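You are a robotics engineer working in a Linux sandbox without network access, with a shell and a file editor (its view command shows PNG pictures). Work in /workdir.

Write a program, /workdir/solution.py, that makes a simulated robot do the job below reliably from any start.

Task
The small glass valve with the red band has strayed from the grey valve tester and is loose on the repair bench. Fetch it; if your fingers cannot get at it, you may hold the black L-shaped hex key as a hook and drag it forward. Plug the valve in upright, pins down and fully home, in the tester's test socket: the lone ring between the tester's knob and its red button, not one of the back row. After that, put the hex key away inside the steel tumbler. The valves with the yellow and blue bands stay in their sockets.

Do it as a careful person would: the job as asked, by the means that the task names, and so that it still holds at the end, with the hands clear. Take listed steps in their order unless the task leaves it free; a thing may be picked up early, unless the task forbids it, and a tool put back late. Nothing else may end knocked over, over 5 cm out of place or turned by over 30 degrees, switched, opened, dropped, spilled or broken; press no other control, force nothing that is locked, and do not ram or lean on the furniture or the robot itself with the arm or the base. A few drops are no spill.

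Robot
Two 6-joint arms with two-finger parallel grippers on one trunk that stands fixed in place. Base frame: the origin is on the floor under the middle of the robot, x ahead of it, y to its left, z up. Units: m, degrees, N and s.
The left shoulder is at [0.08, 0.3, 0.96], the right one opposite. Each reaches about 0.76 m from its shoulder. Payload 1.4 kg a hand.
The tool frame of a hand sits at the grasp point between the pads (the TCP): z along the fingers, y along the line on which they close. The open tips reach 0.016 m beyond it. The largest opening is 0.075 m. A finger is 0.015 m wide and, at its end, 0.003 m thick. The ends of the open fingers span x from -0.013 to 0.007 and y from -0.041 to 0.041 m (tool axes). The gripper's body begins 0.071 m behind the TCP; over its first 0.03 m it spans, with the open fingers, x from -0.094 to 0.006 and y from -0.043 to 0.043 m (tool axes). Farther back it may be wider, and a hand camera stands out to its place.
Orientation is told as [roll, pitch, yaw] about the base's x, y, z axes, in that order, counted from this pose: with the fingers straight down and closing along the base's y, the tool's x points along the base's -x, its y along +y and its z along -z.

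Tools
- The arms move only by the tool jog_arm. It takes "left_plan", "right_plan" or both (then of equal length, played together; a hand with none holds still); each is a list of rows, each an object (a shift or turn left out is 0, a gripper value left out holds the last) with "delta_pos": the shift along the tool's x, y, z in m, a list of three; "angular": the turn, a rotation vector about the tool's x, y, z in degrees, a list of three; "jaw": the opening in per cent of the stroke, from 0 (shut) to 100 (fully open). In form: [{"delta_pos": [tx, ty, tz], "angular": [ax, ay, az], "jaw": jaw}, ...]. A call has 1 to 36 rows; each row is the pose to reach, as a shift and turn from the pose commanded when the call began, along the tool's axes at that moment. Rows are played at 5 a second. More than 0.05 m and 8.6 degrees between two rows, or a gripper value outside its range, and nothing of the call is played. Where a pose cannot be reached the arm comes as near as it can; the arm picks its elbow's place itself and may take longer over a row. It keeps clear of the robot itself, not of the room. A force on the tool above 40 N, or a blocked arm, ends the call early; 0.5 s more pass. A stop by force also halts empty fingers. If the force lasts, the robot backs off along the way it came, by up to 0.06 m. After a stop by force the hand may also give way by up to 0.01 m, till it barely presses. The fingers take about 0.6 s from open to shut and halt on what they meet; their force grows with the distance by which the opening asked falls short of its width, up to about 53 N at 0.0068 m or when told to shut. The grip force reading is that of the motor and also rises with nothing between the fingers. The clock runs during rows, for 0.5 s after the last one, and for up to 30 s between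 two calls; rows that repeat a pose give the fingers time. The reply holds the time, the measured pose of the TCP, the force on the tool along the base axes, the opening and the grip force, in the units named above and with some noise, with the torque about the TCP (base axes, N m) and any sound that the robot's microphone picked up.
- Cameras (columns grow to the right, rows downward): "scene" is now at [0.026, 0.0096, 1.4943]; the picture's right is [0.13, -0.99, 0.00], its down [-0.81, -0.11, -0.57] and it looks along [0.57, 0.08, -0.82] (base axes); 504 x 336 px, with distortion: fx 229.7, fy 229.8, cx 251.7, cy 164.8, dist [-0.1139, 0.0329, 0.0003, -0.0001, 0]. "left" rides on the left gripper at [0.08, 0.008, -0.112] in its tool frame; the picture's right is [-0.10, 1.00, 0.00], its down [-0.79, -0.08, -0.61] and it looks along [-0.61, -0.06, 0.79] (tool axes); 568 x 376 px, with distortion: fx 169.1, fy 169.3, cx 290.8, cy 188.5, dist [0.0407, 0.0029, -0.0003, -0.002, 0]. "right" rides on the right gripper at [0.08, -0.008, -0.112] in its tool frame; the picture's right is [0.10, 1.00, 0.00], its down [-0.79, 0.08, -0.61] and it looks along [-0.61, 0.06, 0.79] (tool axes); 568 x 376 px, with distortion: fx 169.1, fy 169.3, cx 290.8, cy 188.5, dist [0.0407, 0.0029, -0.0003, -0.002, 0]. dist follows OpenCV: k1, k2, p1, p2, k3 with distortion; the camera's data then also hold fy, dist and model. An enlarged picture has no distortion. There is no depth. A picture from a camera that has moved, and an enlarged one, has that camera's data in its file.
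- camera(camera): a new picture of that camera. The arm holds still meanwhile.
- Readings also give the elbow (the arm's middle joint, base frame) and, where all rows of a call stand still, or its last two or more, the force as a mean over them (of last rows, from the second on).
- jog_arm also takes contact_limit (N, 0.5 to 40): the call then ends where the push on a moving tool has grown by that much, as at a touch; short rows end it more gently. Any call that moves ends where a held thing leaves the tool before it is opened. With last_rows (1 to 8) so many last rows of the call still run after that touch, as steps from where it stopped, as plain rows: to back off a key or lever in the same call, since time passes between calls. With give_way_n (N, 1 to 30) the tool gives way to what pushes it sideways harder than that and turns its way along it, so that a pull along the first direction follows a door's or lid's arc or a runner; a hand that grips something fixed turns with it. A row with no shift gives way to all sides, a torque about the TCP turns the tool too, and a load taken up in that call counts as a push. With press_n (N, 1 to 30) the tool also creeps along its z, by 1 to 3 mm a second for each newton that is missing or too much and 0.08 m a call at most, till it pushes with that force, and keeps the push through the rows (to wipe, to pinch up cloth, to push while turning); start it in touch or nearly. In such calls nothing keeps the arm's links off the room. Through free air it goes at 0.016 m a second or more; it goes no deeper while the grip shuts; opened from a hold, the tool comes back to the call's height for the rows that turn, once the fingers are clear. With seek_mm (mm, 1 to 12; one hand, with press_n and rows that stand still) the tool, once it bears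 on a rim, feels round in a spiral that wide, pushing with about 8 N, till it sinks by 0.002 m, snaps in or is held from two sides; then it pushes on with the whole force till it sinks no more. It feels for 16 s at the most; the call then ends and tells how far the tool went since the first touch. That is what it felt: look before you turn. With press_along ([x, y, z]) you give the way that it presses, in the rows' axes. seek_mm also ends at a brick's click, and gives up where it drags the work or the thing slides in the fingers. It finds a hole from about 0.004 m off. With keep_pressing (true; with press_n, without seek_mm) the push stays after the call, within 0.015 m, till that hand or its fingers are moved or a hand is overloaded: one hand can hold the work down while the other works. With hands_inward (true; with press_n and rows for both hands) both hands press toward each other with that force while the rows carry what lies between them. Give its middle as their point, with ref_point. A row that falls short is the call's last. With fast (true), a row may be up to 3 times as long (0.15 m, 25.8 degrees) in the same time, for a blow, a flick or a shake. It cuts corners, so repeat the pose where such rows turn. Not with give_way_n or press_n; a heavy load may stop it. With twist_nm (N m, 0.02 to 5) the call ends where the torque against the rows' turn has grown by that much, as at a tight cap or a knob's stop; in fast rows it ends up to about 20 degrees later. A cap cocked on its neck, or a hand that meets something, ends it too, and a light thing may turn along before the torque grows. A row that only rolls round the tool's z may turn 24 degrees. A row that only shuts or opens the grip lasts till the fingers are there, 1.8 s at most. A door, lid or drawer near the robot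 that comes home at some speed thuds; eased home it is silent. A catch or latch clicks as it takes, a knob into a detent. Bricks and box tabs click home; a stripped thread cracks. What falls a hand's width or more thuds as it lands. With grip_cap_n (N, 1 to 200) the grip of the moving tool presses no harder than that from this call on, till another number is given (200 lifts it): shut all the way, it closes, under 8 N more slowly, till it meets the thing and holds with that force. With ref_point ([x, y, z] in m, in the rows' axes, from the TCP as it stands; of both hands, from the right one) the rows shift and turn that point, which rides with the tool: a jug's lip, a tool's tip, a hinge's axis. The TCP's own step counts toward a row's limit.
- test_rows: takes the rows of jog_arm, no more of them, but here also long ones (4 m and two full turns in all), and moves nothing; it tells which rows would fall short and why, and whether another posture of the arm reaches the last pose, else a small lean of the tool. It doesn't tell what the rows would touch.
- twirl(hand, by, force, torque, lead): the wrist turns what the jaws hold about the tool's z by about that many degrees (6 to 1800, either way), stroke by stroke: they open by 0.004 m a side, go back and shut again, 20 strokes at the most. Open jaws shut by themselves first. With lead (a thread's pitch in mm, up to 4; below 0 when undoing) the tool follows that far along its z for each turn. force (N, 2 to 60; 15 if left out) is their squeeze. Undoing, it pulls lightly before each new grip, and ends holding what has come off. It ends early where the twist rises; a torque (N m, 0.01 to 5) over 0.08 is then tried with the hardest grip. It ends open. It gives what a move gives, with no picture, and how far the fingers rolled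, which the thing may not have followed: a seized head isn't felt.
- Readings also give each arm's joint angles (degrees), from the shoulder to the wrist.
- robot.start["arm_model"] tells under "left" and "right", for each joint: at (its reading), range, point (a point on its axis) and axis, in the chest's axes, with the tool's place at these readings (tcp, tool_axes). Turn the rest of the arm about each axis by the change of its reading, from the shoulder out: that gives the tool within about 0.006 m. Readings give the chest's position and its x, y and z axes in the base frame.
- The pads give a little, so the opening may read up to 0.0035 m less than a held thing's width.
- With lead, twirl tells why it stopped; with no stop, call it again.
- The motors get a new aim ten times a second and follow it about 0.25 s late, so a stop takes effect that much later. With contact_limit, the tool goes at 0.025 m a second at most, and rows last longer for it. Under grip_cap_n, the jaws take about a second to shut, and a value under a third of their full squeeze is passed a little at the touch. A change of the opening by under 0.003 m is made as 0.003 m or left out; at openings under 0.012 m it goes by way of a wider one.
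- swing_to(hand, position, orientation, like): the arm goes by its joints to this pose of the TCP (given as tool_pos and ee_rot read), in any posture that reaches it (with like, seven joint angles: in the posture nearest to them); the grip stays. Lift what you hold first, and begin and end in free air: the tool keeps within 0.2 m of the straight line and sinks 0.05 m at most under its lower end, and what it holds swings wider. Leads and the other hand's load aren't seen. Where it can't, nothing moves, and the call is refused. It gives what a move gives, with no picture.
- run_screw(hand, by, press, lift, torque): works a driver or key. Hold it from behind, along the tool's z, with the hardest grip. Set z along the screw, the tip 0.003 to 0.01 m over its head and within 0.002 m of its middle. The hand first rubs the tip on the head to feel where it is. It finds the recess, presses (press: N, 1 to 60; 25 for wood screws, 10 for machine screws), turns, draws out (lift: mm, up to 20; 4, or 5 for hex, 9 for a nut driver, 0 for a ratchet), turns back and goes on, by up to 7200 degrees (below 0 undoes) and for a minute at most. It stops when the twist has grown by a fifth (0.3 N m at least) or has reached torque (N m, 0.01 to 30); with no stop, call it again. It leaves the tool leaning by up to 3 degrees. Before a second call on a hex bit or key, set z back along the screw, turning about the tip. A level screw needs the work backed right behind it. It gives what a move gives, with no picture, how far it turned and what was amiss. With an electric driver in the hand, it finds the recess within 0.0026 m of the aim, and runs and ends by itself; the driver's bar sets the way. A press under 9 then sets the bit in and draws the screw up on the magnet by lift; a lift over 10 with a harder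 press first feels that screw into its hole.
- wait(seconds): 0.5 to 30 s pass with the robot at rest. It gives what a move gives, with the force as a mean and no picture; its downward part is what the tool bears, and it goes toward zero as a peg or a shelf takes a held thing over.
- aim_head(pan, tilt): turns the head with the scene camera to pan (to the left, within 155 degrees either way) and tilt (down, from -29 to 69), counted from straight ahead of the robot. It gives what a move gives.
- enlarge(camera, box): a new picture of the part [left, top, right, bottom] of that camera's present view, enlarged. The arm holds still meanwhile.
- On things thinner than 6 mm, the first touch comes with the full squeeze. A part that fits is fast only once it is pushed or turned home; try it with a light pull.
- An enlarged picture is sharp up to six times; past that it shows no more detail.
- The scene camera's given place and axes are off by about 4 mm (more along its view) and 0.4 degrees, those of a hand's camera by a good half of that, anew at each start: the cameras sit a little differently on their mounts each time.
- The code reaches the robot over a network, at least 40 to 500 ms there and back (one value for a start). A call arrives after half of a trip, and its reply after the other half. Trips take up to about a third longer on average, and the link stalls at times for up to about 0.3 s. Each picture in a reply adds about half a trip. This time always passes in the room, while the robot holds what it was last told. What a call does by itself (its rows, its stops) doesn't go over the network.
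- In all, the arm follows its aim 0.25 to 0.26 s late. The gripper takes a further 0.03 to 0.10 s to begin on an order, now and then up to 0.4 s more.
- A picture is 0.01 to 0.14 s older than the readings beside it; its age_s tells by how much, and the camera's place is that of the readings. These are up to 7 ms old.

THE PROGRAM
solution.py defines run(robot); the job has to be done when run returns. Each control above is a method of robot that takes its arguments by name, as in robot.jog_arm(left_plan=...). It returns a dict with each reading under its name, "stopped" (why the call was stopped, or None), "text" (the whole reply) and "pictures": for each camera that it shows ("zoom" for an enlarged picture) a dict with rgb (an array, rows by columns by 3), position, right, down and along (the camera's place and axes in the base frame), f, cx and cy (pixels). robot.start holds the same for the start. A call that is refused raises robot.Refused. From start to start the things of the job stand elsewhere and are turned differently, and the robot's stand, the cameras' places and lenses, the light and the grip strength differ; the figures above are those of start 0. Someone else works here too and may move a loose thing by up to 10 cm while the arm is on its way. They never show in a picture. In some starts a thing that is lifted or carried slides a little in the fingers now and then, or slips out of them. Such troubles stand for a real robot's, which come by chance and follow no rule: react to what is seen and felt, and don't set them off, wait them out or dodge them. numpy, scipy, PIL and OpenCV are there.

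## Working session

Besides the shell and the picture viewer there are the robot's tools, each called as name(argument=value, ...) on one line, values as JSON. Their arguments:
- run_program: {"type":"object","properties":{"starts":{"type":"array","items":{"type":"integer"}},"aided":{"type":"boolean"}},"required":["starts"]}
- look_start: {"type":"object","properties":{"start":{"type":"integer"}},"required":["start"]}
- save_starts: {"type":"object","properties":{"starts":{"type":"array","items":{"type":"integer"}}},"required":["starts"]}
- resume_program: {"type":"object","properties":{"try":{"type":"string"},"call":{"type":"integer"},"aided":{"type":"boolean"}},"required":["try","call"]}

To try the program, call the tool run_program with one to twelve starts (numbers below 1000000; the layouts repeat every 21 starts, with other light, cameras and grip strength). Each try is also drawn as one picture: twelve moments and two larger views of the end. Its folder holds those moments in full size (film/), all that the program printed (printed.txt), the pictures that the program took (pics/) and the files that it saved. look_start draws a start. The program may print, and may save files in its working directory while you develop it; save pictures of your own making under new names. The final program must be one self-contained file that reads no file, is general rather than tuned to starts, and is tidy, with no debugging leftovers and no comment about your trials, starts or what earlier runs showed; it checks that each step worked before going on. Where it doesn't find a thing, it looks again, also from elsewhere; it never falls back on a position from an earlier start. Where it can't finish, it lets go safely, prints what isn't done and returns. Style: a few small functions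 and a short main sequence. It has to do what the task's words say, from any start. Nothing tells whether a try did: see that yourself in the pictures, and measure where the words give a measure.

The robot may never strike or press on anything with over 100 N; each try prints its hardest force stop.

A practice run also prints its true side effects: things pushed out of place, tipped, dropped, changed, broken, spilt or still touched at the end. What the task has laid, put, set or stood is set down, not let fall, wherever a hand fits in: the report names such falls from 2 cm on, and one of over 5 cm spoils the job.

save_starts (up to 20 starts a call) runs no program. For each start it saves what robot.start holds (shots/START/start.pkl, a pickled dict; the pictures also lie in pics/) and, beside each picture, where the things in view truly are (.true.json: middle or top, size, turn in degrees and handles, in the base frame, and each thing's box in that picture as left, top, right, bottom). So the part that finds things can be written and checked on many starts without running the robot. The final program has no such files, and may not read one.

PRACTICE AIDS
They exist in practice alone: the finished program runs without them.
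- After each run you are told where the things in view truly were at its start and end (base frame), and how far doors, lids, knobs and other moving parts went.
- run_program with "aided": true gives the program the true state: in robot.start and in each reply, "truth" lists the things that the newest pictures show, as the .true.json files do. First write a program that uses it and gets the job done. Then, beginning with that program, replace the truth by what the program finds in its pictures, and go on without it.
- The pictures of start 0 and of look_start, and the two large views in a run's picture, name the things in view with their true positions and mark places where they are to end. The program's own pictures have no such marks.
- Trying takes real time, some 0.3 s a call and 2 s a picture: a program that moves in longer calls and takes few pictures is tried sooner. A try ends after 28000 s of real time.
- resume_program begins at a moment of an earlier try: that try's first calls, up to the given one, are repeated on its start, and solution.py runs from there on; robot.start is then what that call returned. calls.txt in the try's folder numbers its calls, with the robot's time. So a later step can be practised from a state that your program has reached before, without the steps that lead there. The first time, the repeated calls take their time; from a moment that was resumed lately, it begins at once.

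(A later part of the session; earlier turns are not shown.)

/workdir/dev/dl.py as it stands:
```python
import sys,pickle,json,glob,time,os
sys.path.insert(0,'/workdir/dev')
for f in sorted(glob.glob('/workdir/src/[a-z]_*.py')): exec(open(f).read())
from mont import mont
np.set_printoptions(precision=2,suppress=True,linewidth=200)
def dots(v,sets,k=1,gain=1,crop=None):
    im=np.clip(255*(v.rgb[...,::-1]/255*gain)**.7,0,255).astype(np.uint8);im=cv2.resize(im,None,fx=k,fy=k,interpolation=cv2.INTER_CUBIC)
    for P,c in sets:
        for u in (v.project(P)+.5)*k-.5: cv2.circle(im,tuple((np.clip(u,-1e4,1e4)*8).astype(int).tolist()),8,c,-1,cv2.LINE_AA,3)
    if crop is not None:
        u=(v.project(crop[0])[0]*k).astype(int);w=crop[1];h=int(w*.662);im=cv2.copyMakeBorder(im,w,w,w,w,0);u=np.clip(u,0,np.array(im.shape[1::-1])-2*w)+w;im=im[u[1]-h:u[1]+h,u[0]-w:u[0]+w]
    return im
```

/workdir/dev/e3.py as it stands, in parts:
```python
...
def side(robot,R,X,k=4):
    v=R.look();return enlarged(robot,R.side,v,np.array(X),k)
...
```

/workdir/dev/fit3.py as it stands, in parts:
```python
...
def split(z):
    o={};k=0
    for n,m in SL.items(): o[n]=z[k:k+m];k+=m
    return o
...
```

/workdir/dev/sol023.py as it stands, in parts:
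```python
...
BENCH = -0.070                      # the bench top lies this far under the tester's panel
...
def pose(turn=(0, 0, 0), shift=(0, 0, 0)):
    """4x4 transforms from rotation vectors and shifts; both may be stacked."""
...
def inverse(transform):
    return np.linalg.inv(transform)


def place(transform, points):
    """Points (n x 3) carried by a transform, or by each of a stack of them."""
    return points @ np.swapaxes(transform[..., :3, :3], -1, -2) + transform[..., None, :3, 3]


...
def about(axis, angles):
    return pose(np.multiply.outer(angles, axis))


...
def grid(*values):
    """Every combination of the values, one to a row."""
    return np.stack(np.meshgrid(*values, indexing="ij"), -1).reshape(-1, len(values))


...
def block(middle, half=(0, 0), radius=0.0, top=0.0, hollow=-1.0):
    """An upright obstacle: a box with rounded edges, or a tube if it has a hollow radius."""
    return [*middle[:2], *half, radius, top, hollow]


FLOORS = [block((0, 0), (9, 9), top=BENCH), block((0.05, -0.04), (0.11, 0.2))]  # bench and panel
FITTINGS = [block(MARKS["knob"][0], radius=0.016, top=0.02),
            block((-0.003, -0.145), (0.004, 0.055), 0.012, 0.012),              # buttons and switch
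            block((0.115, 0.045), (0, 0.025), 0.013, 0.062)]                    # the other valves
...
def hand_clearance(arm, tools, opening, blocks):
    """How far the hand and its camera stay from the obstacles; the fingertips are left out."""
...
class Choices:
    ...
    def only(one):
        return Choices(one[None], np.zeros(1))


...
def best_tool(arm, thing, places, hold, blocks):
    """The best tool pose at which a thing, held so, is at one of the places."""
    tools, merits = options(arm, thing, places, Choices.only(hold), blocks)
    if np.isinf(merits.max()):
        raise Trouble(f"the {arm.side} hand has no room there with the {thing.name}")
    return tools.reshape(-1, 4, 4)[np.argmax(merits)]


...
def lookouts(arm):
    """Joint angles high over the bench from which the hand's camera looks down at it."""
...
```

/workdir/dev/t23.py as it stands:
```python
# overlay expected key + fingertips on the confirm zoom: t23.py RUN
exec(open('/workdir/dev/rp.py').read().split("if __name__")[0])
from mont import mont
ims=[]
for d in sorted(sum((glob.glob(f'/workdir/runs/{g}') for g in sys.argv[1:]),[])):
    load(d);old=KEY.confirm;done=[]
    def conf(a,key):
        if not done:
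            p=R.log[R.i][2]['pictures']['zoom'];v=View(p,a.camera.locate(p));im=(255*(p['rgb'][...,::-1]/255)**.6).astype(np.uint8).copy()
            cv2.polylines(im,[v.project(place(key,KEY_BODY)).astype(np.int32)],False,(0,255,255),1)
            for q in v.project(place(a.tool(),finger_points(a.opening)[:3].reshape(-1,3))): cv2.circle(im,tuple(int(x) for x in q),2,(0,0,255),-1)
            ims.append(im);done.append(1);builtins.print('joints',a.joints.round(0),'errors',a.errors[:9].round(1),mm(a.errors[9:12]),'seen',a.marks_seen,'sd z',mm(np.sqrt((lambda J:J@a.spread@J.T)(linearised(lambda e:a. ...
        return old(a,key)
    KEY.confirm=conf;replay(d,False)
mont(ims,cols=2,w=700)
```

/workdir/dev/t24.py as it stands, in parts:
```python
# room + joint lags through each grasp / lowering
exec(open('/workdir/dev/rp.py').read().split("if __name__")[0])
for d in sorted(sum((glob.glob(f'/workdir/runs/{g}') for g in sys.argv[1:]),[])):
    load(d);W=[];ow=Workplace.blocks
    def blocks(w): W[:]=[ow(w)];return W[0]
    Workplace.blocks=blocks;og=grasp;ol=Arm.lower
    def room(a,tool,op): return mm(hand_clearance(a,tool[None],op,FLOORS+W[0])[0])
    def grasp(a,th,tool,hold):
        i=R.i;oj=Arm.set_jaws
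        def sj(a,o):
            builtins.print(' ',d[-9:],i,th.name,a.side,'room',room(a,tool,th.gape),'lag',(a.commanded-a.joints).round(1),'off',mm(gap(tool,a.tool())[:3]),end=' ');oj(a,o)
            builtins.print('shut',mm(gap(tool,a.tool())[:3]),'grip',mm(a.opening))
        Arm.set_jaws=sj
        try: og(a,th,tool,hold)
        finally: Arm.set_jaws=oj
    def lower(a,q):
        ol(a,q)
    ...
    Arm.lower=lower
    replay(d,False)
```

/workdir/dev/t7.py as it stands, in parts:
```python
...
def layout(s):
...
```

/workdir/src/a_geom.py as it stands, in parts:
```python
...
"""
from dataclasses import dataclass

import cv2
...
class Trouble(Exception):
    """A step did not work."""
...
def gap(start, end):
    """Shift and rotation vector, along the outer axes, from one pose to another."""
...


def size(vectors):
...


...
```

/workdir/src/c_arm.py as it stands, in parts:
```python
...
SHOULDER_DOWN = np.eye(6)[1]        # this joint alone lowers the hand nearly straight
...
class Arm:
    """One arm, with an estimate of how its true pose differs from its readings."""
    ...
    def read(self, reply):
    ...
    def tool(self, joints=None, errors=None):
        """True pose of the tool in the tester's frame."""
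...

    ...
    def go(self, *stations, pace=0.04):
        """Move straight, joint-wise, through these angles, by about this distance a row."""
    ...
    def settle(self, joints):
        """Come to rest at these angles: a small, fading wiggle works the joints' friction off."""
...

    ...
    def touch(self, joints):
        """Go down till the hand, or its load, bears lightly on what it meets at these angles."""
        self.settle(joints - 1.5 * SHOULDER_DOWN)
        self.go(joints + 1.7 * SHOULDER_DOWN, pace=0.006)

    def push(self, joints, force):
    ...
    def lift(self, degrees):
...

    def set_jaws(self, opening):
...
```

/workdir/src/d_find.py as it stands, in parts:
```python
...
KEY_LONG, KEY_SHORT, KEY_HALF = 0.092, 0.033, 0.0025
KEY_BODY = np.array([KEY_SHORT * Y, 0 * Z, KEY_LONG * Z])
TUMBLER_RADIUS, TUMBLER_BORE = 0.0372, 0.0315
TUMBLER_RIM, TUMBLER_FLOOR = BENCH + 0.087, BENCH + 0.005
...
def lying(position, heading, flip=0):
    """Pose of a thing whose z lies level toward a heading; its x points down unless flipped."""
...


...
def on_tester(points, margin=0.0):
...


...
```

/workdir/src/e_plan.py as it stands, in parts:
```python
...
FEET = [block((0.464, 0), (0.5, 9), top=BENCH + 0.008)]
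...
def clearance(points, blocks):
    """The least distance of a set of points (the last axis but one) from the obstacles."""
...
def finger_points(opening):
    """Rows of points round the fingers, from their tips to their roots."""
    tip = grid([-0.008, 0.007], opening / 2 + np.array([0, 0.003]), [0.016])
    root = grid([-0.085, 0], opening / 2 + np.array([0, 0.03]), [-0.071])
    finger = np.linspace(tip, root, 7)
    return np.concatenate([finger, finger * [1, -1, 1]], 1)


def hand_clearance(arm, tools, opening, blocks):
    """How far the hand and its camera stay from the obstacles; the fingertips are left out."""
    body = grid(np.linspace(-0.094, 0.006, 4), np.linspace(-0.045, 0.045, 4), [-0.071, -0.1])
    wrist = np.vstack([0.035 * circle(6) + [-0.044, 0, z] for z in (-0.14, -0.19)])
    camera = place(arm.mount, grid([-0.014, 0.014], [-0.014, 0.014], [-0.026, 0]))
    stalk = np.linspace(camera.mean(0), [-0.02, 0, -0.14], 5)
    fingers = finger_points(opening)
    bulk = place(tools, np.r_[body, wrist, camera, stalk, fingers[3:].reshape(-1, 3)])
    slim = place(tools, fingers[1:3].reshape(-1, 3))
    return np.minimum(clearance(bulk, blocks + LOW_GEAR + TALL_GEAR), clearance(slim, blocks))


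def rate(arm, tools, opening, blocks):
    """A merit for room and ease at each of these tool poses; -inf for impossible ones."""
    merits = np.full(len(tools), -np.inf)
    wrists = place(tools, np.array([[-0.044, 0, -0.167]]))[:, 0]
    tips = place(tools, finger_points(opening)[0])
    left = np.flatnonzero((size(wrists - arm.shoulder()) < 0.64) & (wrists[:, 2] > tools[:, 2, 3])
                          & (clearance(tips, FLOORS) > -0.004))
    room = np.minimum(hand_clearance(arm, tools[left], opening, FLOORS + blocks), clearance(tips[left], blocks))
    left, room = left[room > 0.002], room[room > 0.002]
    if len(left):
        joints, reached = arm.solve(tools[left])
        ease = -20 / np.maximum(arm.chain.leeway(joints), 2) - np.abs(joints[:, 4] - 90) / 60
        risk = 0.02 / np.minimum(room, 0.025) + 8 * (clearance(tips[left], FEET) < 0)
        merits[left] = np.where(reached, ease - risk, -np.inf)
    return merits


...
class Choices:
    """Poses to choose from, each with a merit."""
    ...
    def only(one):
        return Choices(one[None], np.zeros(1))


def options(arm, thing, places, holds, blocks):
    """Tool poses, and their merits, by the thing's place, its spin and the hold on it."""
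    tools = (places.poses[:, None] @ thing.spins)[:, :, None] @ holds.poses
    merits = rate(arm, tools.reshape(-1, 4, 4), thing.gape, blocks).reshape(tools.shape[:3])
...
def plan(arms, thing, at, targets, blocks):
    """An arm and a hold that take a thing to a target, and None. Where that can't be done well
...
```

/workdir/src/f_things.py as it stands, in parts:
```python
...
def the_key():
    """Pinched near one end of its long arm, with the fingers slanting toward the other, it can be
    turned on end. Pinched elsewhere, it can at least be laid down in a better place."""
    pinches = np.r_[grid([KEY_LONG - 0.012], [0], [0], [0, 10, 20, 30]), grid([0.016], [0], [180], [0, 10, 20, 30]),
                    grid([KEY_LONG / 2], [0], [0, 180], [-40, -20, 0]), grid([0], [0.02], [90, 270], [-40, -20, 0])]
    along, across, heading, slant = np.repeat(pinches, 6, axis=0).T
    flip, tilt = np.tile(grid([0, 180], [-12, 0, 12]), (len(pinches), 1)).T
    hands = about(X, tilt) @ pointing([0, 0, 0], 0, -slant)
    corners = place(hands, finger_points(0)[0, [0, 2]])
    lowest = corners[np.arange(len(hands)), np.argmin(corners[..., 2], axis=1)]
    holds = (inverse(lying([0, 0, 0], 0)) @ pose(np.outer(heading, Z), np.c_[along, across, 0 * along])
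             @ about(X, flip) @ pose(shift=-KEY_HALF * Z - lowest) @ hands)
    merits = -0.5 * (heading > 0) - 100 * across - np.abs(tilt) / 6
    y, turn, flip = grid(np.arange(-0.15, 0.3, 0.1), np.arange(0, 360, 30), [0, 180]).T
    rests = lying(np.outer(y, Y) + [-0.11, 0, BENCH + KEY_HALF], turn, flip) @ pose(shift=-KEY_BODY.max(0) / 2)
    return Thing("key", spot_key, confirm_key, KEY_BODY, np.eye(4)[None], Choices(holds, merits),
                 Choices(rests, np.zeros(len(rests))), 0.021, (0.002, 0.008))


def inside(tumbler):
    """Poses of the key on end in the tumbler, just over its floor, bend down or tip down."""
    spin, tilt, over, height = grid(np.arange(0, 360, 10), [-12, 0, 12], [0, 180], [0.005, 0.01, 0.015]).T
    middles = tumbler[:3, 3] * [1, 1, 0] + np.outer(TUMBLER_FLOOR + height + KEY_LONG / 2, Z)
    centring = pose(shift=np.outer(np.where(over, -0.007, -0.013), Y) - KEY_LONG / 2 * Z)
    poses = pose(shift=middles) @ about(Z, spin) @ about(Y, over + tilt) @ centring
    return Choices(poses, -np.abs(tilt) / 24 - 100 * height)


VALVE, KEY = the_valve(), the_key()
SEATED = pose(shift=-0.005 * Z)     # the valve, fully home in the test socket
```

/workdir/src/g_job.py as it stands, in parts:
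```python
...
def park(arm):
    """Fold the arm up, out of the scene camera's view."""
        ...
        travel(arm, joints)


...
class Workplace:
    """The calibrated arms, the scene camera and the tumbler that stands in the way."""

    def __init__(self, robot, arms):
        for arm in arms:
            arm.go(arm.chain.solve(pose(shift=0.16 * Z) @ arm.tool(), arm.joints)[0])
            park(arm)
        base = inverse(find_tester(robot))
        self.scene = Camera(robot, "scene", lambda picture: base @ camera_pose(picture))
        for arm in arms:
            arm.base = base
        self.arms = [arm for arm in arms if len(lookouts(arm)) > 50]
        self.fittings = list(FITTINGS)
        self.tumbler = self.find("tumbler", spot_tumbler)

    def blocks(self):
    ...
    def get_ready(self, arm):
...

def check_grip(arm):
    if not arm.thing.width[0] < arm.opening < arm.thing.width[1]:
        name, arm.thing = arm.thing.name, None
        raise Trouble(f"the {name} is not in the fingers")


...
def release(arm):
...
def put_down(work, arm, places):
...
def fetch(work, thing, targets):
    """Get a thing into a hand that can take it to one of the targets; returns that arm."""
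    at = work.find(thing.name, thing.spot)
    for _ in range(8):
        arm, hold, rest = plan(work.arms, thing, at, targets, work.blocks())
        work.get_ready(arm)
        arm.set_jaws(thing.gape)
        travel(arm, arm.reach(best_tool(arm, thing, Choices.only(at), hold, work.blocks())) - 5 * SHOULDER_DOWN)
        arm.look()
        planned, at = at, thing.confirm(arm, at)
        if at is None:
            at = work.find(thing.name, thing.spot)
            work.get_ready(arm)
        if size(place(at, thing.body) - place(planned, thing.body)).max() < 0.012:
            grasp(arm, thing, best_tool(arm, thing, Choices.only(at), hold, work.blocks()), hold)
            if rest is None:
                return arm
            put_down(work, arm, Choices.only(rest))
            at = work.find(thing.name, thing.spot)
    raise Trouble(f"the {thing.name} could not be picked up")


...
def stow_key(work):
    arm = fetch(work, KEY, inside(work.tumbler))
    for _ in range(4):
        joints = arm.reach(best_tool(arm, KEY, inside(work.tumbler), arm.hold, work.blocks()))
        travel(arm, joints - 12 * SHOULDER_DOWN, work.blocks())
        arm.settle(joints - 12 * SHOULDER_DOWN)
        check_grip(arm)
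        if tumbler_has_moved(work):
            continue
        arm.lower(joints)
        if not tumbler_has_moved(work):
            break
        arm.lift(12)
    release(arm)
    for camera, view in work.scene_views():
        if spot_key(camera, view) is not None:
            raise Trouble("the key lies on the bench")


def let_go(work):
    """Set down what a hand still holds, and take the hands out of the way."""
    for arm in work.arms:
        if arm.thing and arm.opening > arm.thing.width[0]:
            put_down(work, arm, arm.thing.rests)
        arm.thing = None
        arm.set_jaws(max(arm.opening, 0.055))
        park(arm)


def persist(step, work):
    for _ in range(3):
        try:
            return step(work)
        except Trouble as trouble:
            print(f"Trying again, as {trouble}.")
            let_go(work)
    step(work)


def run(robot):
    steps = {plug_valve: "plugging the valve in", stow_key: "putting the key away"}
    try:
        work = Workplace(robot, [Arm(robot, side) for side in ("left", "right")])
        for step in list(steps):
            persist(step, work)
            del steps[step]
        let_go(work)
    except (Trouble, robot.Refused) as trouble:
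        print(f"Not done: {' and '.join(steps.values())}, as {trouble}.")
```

View /workdir/dev/v.png

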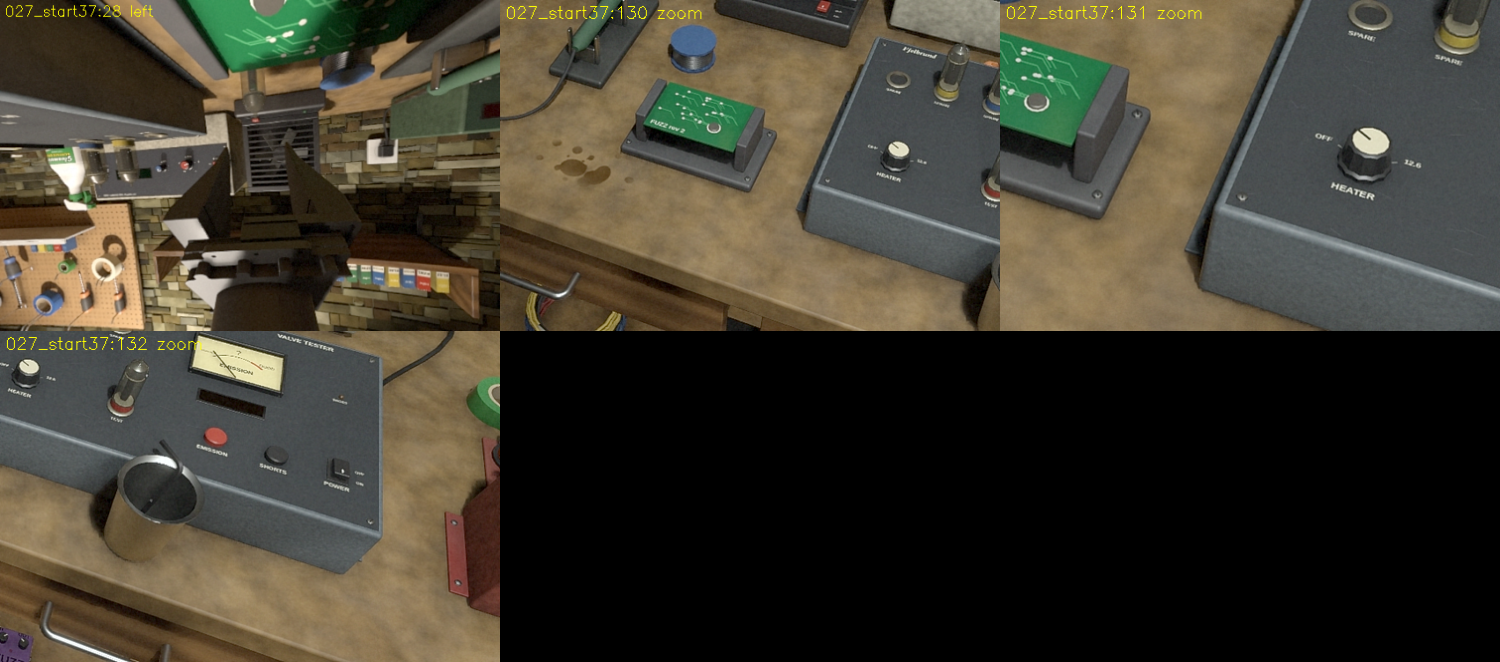

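```bash
cd /workdir && python3 - <<'E'
p='src/e_plan.py';s=open(p).read()
s=s.replace('''    tip = grid([-0.008, 0.007], opening / 2 + np.array([0, 0.003]), [0.016])
''','''    tip = grid([-0.007, 0.007], opening / 2 + np.array([0, 0.003]), [0.016])
    tip[2:, 2] = 0.009                      # the fingers slant, and so do their ends
''')
s=s.replace('''    finger = np.linspace(tip, root, 7)
''','''    finger = np.linspace(tip, root, 10)
''')
s=s.replace('''fingers[3:].reshape(-1, 3)])
    slim = place(tools, fingers[1:3].reshape(-1, 3))''','''fingers[4:].reshape(-1, 3)])
    slim = place(tools, fingers[1:4].reshape(-1, 3))''')
s=s.replace('''        risk = 0.02 / np.minimum(room, 0.025) + 8 * (clearance(tips[left], FEET) < 0)''','''        risk = (0.013 / np.minimum(room, 0.025)) ** 2 + 8 * (clearance(tips[left], FEET) < 0)''')
open(p,'w').write(s)
p='src/c_arm.py';s=open(p).read()
s=s.replace('''        """Go down till the hand, or its load, bears lightly on what it meets at these angles."""
        self.settle(joints - 1.5 * SHOULDER_DOWN)
        self.go(joints + 1.7 * SHOULDER_DOWN, pace=0.006)
''','''        """Go down till the hand, or its load, bears lightly on what it meets near these angles."""
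        self.settle(joints - 1.5 * SHOULDER_DOWN)
        self.go(joints + 1.1 * SHOULDER_DOWN, pace=0.006)
        for _ in range(4):
            height = self.tool()[2, 3]
            self.go(self.commanded + 0.6 * SHOULDER_DOWN, pace=0.006)
            if height - self.tool()[2, 3] < 0.002:
                break
''')
open(p,'w').write(s)
p='src/f_things.py';s=open(p).read()
a=s.index('def inside');b=s.index('VALVE, KEY =')
s=s[:a]+'''def inside(tumbler):
    """Poses of the key on end in the tumbler, with its bend just over the floor."""
    spin, tilt, height = grid(np.arange(0, 360, 10), [-12, 0, 12], [0.005, 0.01, 0.015]).T
    middles = tumbler[:3, 3] * [1, 1, 0] + np.outer(TUMBLER_FLOOR + height + KEY_LONG / 2, Z)
    poses = pose(shift=middles) @ about(Z, spin) @ about(Y, tilt) @ pose(shift=[0, -0.013, -KEY_LONG / 2])
    return Choices(poses, -np.abs(tilt) / 24 - 200 * height)


'''+s[b:]
a=s.index('    """Pinched near one end');b=s.index('    along, across')
s=s[:a]+'''    """Pinched near the tip of its long arm, with the fingers slanting toward the bend, it can be
    turned on end. Pinched elsewhere, it can at least be laid down in a better place."""
    pinches = np.r_[grid([KEY_LONG - 0.012], [0], [0], [0, 10, 20, 30]),
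                    grid([0.02, KEY_LONG / 2, KEY_LONG - 0.02], [0], [0, 180], [-40, -20, 0]),
                    grid([0], [0.02], [90, 270], [-40, -20, 0])]
'''+s[b:]
s=s.replace('''    merits = -0.5 * (heading > 0) - 100 * across - np.abs(tilt) / 6
''','''    merits = -100 * across - np.abs(tilt) / 6
''')
open(p,'w').write(s)
p='src/g_job.py';s=open(p).read()
s=s.replace('''        arm, hold, rest = plan(work.arms, thing, at, targets, work.blocks())
        work.get_ready(arm)
        arm.set_jaws(thing.gape)
''','''        arm, hold, rest = plan(work.arms, thing, at, targets, work.blocks())
        planned_blind = not arm.calibrated
        work.get_ready(arm)
        if planned_blind:
            continue
        arm.set_jaws(thing.gape)
''')
open(p,'w').write(s)
E
cat dev/t7.py; ls shots | tr '\n' ' '
```

```text
exec(open('/workdir/dev/dl.py').read())
class R: pass
def layout(s):
    T={}
    for c in ['scene','left','right']:
        for t in json.load(open(f'/workdir/shots/{s}/pics/000_{c}.true.json'))['things']:
            if t['name']!='banded valve' or t['centre'][2]<.9: T[t['name']]=t
    V=T['banded valve'];S=pose(V['yaw']*Z,V['centre'])@pose(shift=[-.074,-.26,.037])
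    r=R();r.start=pickle.load(open(f'/workdir/shots/{s}/start.pkl','rb'))
    arms=[Arm(r,x) for x in('left','right')]
    for a in arms:a.base=inverse(S)
    return r,arms,T,S
if __name__=='__main__':
  for s in [int(x) for x in sys.argv[1:]]:
    r,arms,T,S=layout(s);I=inverse(S)
    tum=pose(shift=place(I,np.array([T['steel tumbler']['centre']]))[0]*[1,1,0]+TUMBLER_RIM*Z) if 'steel tumbler' in T else pose(shift=[-.1,-.15,TUMBLER_RIM])
    blocks=FITTINGS+[block(tum[:2,3],radius=TUMBLER_RADIUS,top=TUMBLER_RIM,hollow=.031)]
    marks=np.array([m for m,_ in MARKS.values()]);t=time.time();L=[lookouts(a) for a in arms]
    n=[int((in_sight(a,l,marks).sum(-1)>=4).sum()) for a,l in zip(arms,L)];print(s,'lookouts',[len(l) for l in L],n,'%.1f'%(time.time()-t))
    def show(thing,at,tg):
        t=time.time()
        try:
            a,h,rest=plan(arms,thing,at,tg,blocks)
            g=best_tool(a,thing,Choices.only(at),h,blocks);e=best_tool(a,thing,tg if rest is None else Choices.only(rest),h,blocks)
            lean=lambda g:np.degrees(np.arccos(-g[2,2]))
            print('  ',thing.name,a.side,'rest',None if rest is None else rest[:2,3],'pick %.0f %.1f'%(lean(g),rate(a,g[None],thing.gape,blocks)[0]),a.reach(g).round(),'put %.0f %.1f z%.0f'%(lean(e),rate(a,e[None],thing.gape,blocks)[0],(e@inverse(h))[2,3]*1e3),a.reach(e).round(),'%.1fs'%(time.time()-t))
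            if rest is not None: show(thing,rest,tg)
        except Trouble as e: print('  ',e)
    show(VALVE,pose(shift=[.074,.26,BENCH]),Choices.only(SEATED))
    if 'hex key' in T:
        p=r.start['pictures']['scene'];k=T['hex key'];c=place(I,np.array([k['centre']]))[0];c[2]=BENCH+KEY_HALF
        hd=place(I,np.array(k['handles']))[0]
        y=k['yaw']-T['banded valve']['yaw'];d=about(Z,y)[:3,0]
        show(KEY,lying(c,y,0)@pose(shift=-KEY_BODY.max(0)/2),inside(tum))
0 1 10 11 12 13 14 15 16 17 18 19 20 21 3 4 44 5 6 7 8 9 
```

```bash
cd /workdir && cat > dev/t25.py <<'E'
# planner statistics on random key poses: t25.py N seed starts...
exec(open('/workdir/dev/t7.py').read().split("if __name__")[0])
N=int(sys.argv[1]);rng=np.random.default_rng(int(sys.argv[2]))
for s in map(int,sys.argv[3:]):
    r,arms,T,S=layout(s);arms=[a for a in arms if len(lookouts(a))>50];I=inverse(S);out=[];t0=time.time()
    tum=pose(shift=place(I,np.array([T['steel tumbler']['centre']]))[0]*[1,1,0]+TUMBLER_RIM*Z) if 'steel tumbler' in T else pose(shift=[-.1,-.15,TUMBLER_RIM])
    blocks=FITTINGS+[block((0,0),radius=.013,top=.062),block(tum[:2,3],radius=TUMBLER_RADIUS,top=TUMBLER_RIM,hollow=TUMBLER_BORE)]
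    while len(out)<N:
        at=lying([rng.uniform(-.13,-.06),rng.uniform(.1,.36),BENCH+KEY_HALF],rng.uniform(0,360),180*rng.integers(2))@pose(shift=-KEY_BODY.max(0)/2)
        pts=place(at,KEY_BODY)
        if on_tester(pts,.004).any() or pts[:,0].max()>-.04: continue
        txt=''
        for step in range(3):
            try: a,h,rest=plan(arms,KEY,at,inside(tum),blocks)
            except Trouble: txt+='X';break
            g=best_tool(a,KEY,Choices.only(at),h,blocks);e=best_tool(a,KEY,inside(tum) if rest is None else Choices.only(rest),h,blocks)
            room=lambda g:hand_clearance(a,g[None],.021,FLOORS+blocks)[0]*1e3
            txt+='%s%.0f'%(a.side[0],room(g))+('>' if rest is not None else ':%.0f/h%.0f'%(room(e),((e@inverse(h))[2,3]-TUMBLER_FLOOR)*1e3))
            if rest is None: break
            at=rest
        out.append(txt)
    print(s,mm(tum[:2,3]).round() if 0 else (tum[:2,3]*1e3).round(),' '.join(out),'%.1fs'%((time.time()-t0)/N),flush=True)
E
(timeout 560 python3 dev/t25.py 8 0 0 8 10 11 13 > /tmp/a.txt &  timeout 560 python3 dev/t25.py 8 1 44 4 6 12 16 19 > /tmp/b.txt; wait); cat /tmp/a.txt /tmp/b.txt
```

```text
0 [-102.  -89.] l10>l8:5/h16 l10>l8:5/h16 l10>l8:5/h16 l10>l8:5/h16 l10>l8:5/h16 l6:5/h16 l10>l8:5/h16 l10>l8:5/h16 10.9s
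8 [ -92. -296.] l8:5/h16 l10>l8:5/h16 l10>l8:5/h16 l8:5/h16 l10>l8:5/h16 l6:9/h16 l10>l8:5/h16 l10>l8:5/h16 9.7s
10 [-111. -301.] l6:6/h15 l6:3/h16 l10>r8:5/h16 l10>l6:6/h15 l7>r8:5/h16 l10>r8:5/h16 l6:6/h15 l8>l6:6/h15 10.5s
11 [ -99. -112.] l10>l8:5/h16 l10>r8:5/h16 l10>l8:5/h16 l10>l8:5/h16 l10>l8:5/h16 r10>l8:5/h16 l10>l8:5/h16 l10>l8:5/h16 11.9s
13 [-112. -111.] l10>l8:5/h16 l8:5/h16 l8:5/h16 l10>l8:5/h16 l10>l8:5/h16 l10>l8:5/h16 l8:5/h16 l10>l8:5/h16 9.6s
44 [ -46. -276.] l6:5/h16 l10>l8:5/h16 l10>l8:5/h16 l10>l8:5/h16 l10>l8:5/h16 l8:5/h16 l10>l8:5/h16 l8:5/h16 5.5s
4 [ -77. -293.] l10>l8:5/h16 l10>l8:5/h16 l10>l8:5/h16 l7:5/h16 l10>l8:5/h16 l10>l8:5/h16 l4:13/h16 l8:5/h16 6.5s
6 [-113. -134.] l10>l8:5/h16 l10>l8:5/h16 l10>l8:5/h16 l8:5/h16 l5>l8:5/h16 l8:5/h16 l10>l8:5/h16 l10>l8:5/h16 8.1s
12 [-114. -296.] l10>l8:5/h16 l8:5/h16 l10>l8:5/h16 l8:5/h16 l8:5/h16 l10>l8:5/h16 l10>l8:5/h16 l8:5/h16 10.1s
16 [-96. -49.] l10>l8:5/h16 l4:6/h16 l8:5/h16 l8:5/h16 l8:5/h16 l10>l8:5/h16 l10>l8:5/h16 l8:5/h16 8.5s
19 [-100. -123.] l10>r8:5/h16 l10>l8:5/h16 l8:5/h16 l10>l8:5/h16 l10>l8:5/h16 l8:5/h16 l8:5/h16 l10>r8:5/h16 8.8s
```

```bash
cd /workdir && python3 - <<'E'
p='src/e_plan.py';s=open(p).read()
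s=s.replace('''        return Choices(one[None], np.zeros(1))
''','''        return Choices(one[None], np.zeros(1))

    def shun(self, one):
        """Think less of this pose, and of those like it."""
        self.merits -= 3 * np.exp(-size(gap(self.poses, one) / np.repeat([0.015, 15], 3)) ** 2)
''')
open(p,'w').write(s)
p='src/f_things.py';s=open(p).read()
s=s.replace("KEY_LONG - 0.012","KEY_LONG - 0.01")
open(p,'w').write(s)
p='src/g_job.py';s=open(p).read()
a=s.index('def check_grip');b=s.index('def grasp')
s=s[:a]+'''def has_grip(arm):
    return arm.thing.width[0] < arm.opening < arm.thing.width[1]


def check_grip(arm):
    if not has_grip(arm):
        raise Trouble(f"the {arm.thing.name} is not in the fingers")


'''+s[b:]
s=s.replace('''    for _ in range(8):
        arm, hold, rest''','''    for _ in range(10):
        arm, hold, rest''')
s=s.replace('''        arm.lift(12)
    release(arm)
''','''        arm.lift(12)
    else:
        raise Trouble("the tumbler does not stay in place")
    check_grip(arm)
    release(arm)
''')
a=s.index('def let_go')
s=s[:a]+'''def let_go(work):
    """After a mishap, set down what a hand still holds and take the hands out of the way."""
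    for arm in work.arms:
        if arm.thing:
            arm.thing.holds.shun(arm.hold)
            with suppress(Trouble):
                check_grip(arm)
                put_down(work, arm, arm.thing.rests)
        if arm.thing:
            release(arm)
        park(arm)


def persist(step, work):
    for _ in range(6):
        try:
            return step(work)
        except (Trouble, work.robot.Refused) as trouble:
            print(f"A try went wrong: {trouble}.")
            let_go(work)
    raise Trouble("every try went wrong")


def run(robot):
    steps = {plug_valve: "plugging the valve in", stow_key: "putting the key away"}
    try:
        work = Workplace(robot)
        for step in list(steps):
            persist(step, work)
            del steps[step]
    except (Trouble, robot.Refused) as trouble:
        print(f"Not done: {' and '.join(steps.values())}, as {trouble}.")
'''
s=s.replace('''def has_grip(arm):
    return arm.thing.width[0] < arm.opening < arm.thing.width[1]


def check_grip(arm):
    if not has_grip(arm):
''','''def check_grip(arm):
    if not arm.thing.width[0] < arm.opening < arm.thing.width[1]:
''')
s=s.replace('''    def __init__(self, robot, arms):
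        for arm in arms:
''','''    def __init__(self, robot):
        self.robot, arms = robot, [Arm(robot, side) for side in ("left", "right")]
        for arm in arms:
''')
open(p,'w').write(s)
p='src/a_geom.py';s=open(p).read()
s=s.replace("from dataclasses import dataclass\n","from contextlib import suppress\nfrom dataclasses import dataclass\n")
open(p,'w').write(s)
E
dev/build.sh dev/x0.py
python3 dev/rp.py '027_start31' 2>&1 | grep -E "moved valve|grip" | head -14; for r in 026 027; do python3 dev/rp.py "$r*" 2>&1 | grep -E "^==|measured|snap" | awk '/^==/{printf "\n%s ",$2;n=0} /measured/{if(n++==0){sub(/ yaw.*/,"");printf "%s",$0}}'; done | cut -c1-130
```

```text
34 grip 20.0 [ 73.7 260.2 -37. ]
35   moved valve [ 80 263   7] yaw2 tilt4
35 grip 20.0 [ 78.  260.7   8.8]
36   moved valve [ 7  1 56] yaw-22 tilt1
37   moved valve [ 5  2 37] yaw-22 tilt2
38 grip 19.8 [-0.8 -0.2 43.8]
43   moved valve [ 1  3 36] yaw-22 tilt2
44   moved valve [-2  0 43] yaw-21 tilt1
44 grip 19.6 [-1.7  0.6 43.1]
49   moved valve [-3 -1 37] yaw-22 tilt0
50   moved valve [-2  1 48] yaw-22 tilt1
51   moved valve [-2  0 28] yaw-22 tilt1

026_start0 45 measured [-0.1  2.6 44.5] [ 0.4 -0.5] exp [-1.4  0.6 45.1] [-1  3 45]
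026_start3 43 measured [-1.6  1.5 39.2] [ 0.6 -0.7] exp [-1.4  0.9 44. ] [-2  1 39]
026_start5 43 measured [-0.5  2.1 42.4] [ 0.4 -0.4] exp [-1.  -0.5 43.9] [-1  2 43]
026_start6 42 measured [-0.5  0.1 44.5] [ 0.  -0.3] exp [-1.2  0.7 44.9] [-1  1 45]
026_start7 43 measured [-0.7 -0.2 42.3] [ 0.8 -0.2] exp [-2.   1.1 42.6] [-2  0 42]
026_start9 43 measured [-3.  -0.2 46. ] [ 0.5 -0.1] exp [-0.4  0.7 45.4] [-4  0 46]
027_start12 42 measured [-1.2 -0.6 42.2] [-0.2 -0.3] exp [-1.5  0.4 41.7] [-1 -1 42]
027_start29 50 measured [-0.4  2.4 44.2] [-0.5 -0.1] exp [-0.8  0.2 44.8] [-1  3 44]
027_start31 42 measured [ 5.8  1.8 36.3] [ 0.7 -0.3] exp [-0.8 -0.2 43.8] [ 5  2 36]
027_start34 43 measured [ 0.3 -1.5 44.6] [ 0.4 -0.3] exp [-0.5  0.6 45.6] [ 0 -1 45]
027_start36 43 measured [-4.7  0.5 39.6] [ 0.9 -0.7] exp [-1.   0.2 42.6] [-5  1 40]
027_start37 65 measured [-0.8  1.7 42.9] [-0.1  0.1] exp [-1.2  0.9 45.9] [-2  2 43]
027_start40 77 measured [-1.5 -0.3 43.4] [-0.7 -0.2] exp [-0.9 -1.5 43.8] [-1  0 43]
027_start44 43 measured [-1.9 -0.  45.4] [ 0.1 -0.4] exp [-1.7  0.2 45.1] [-3  0 45]
```

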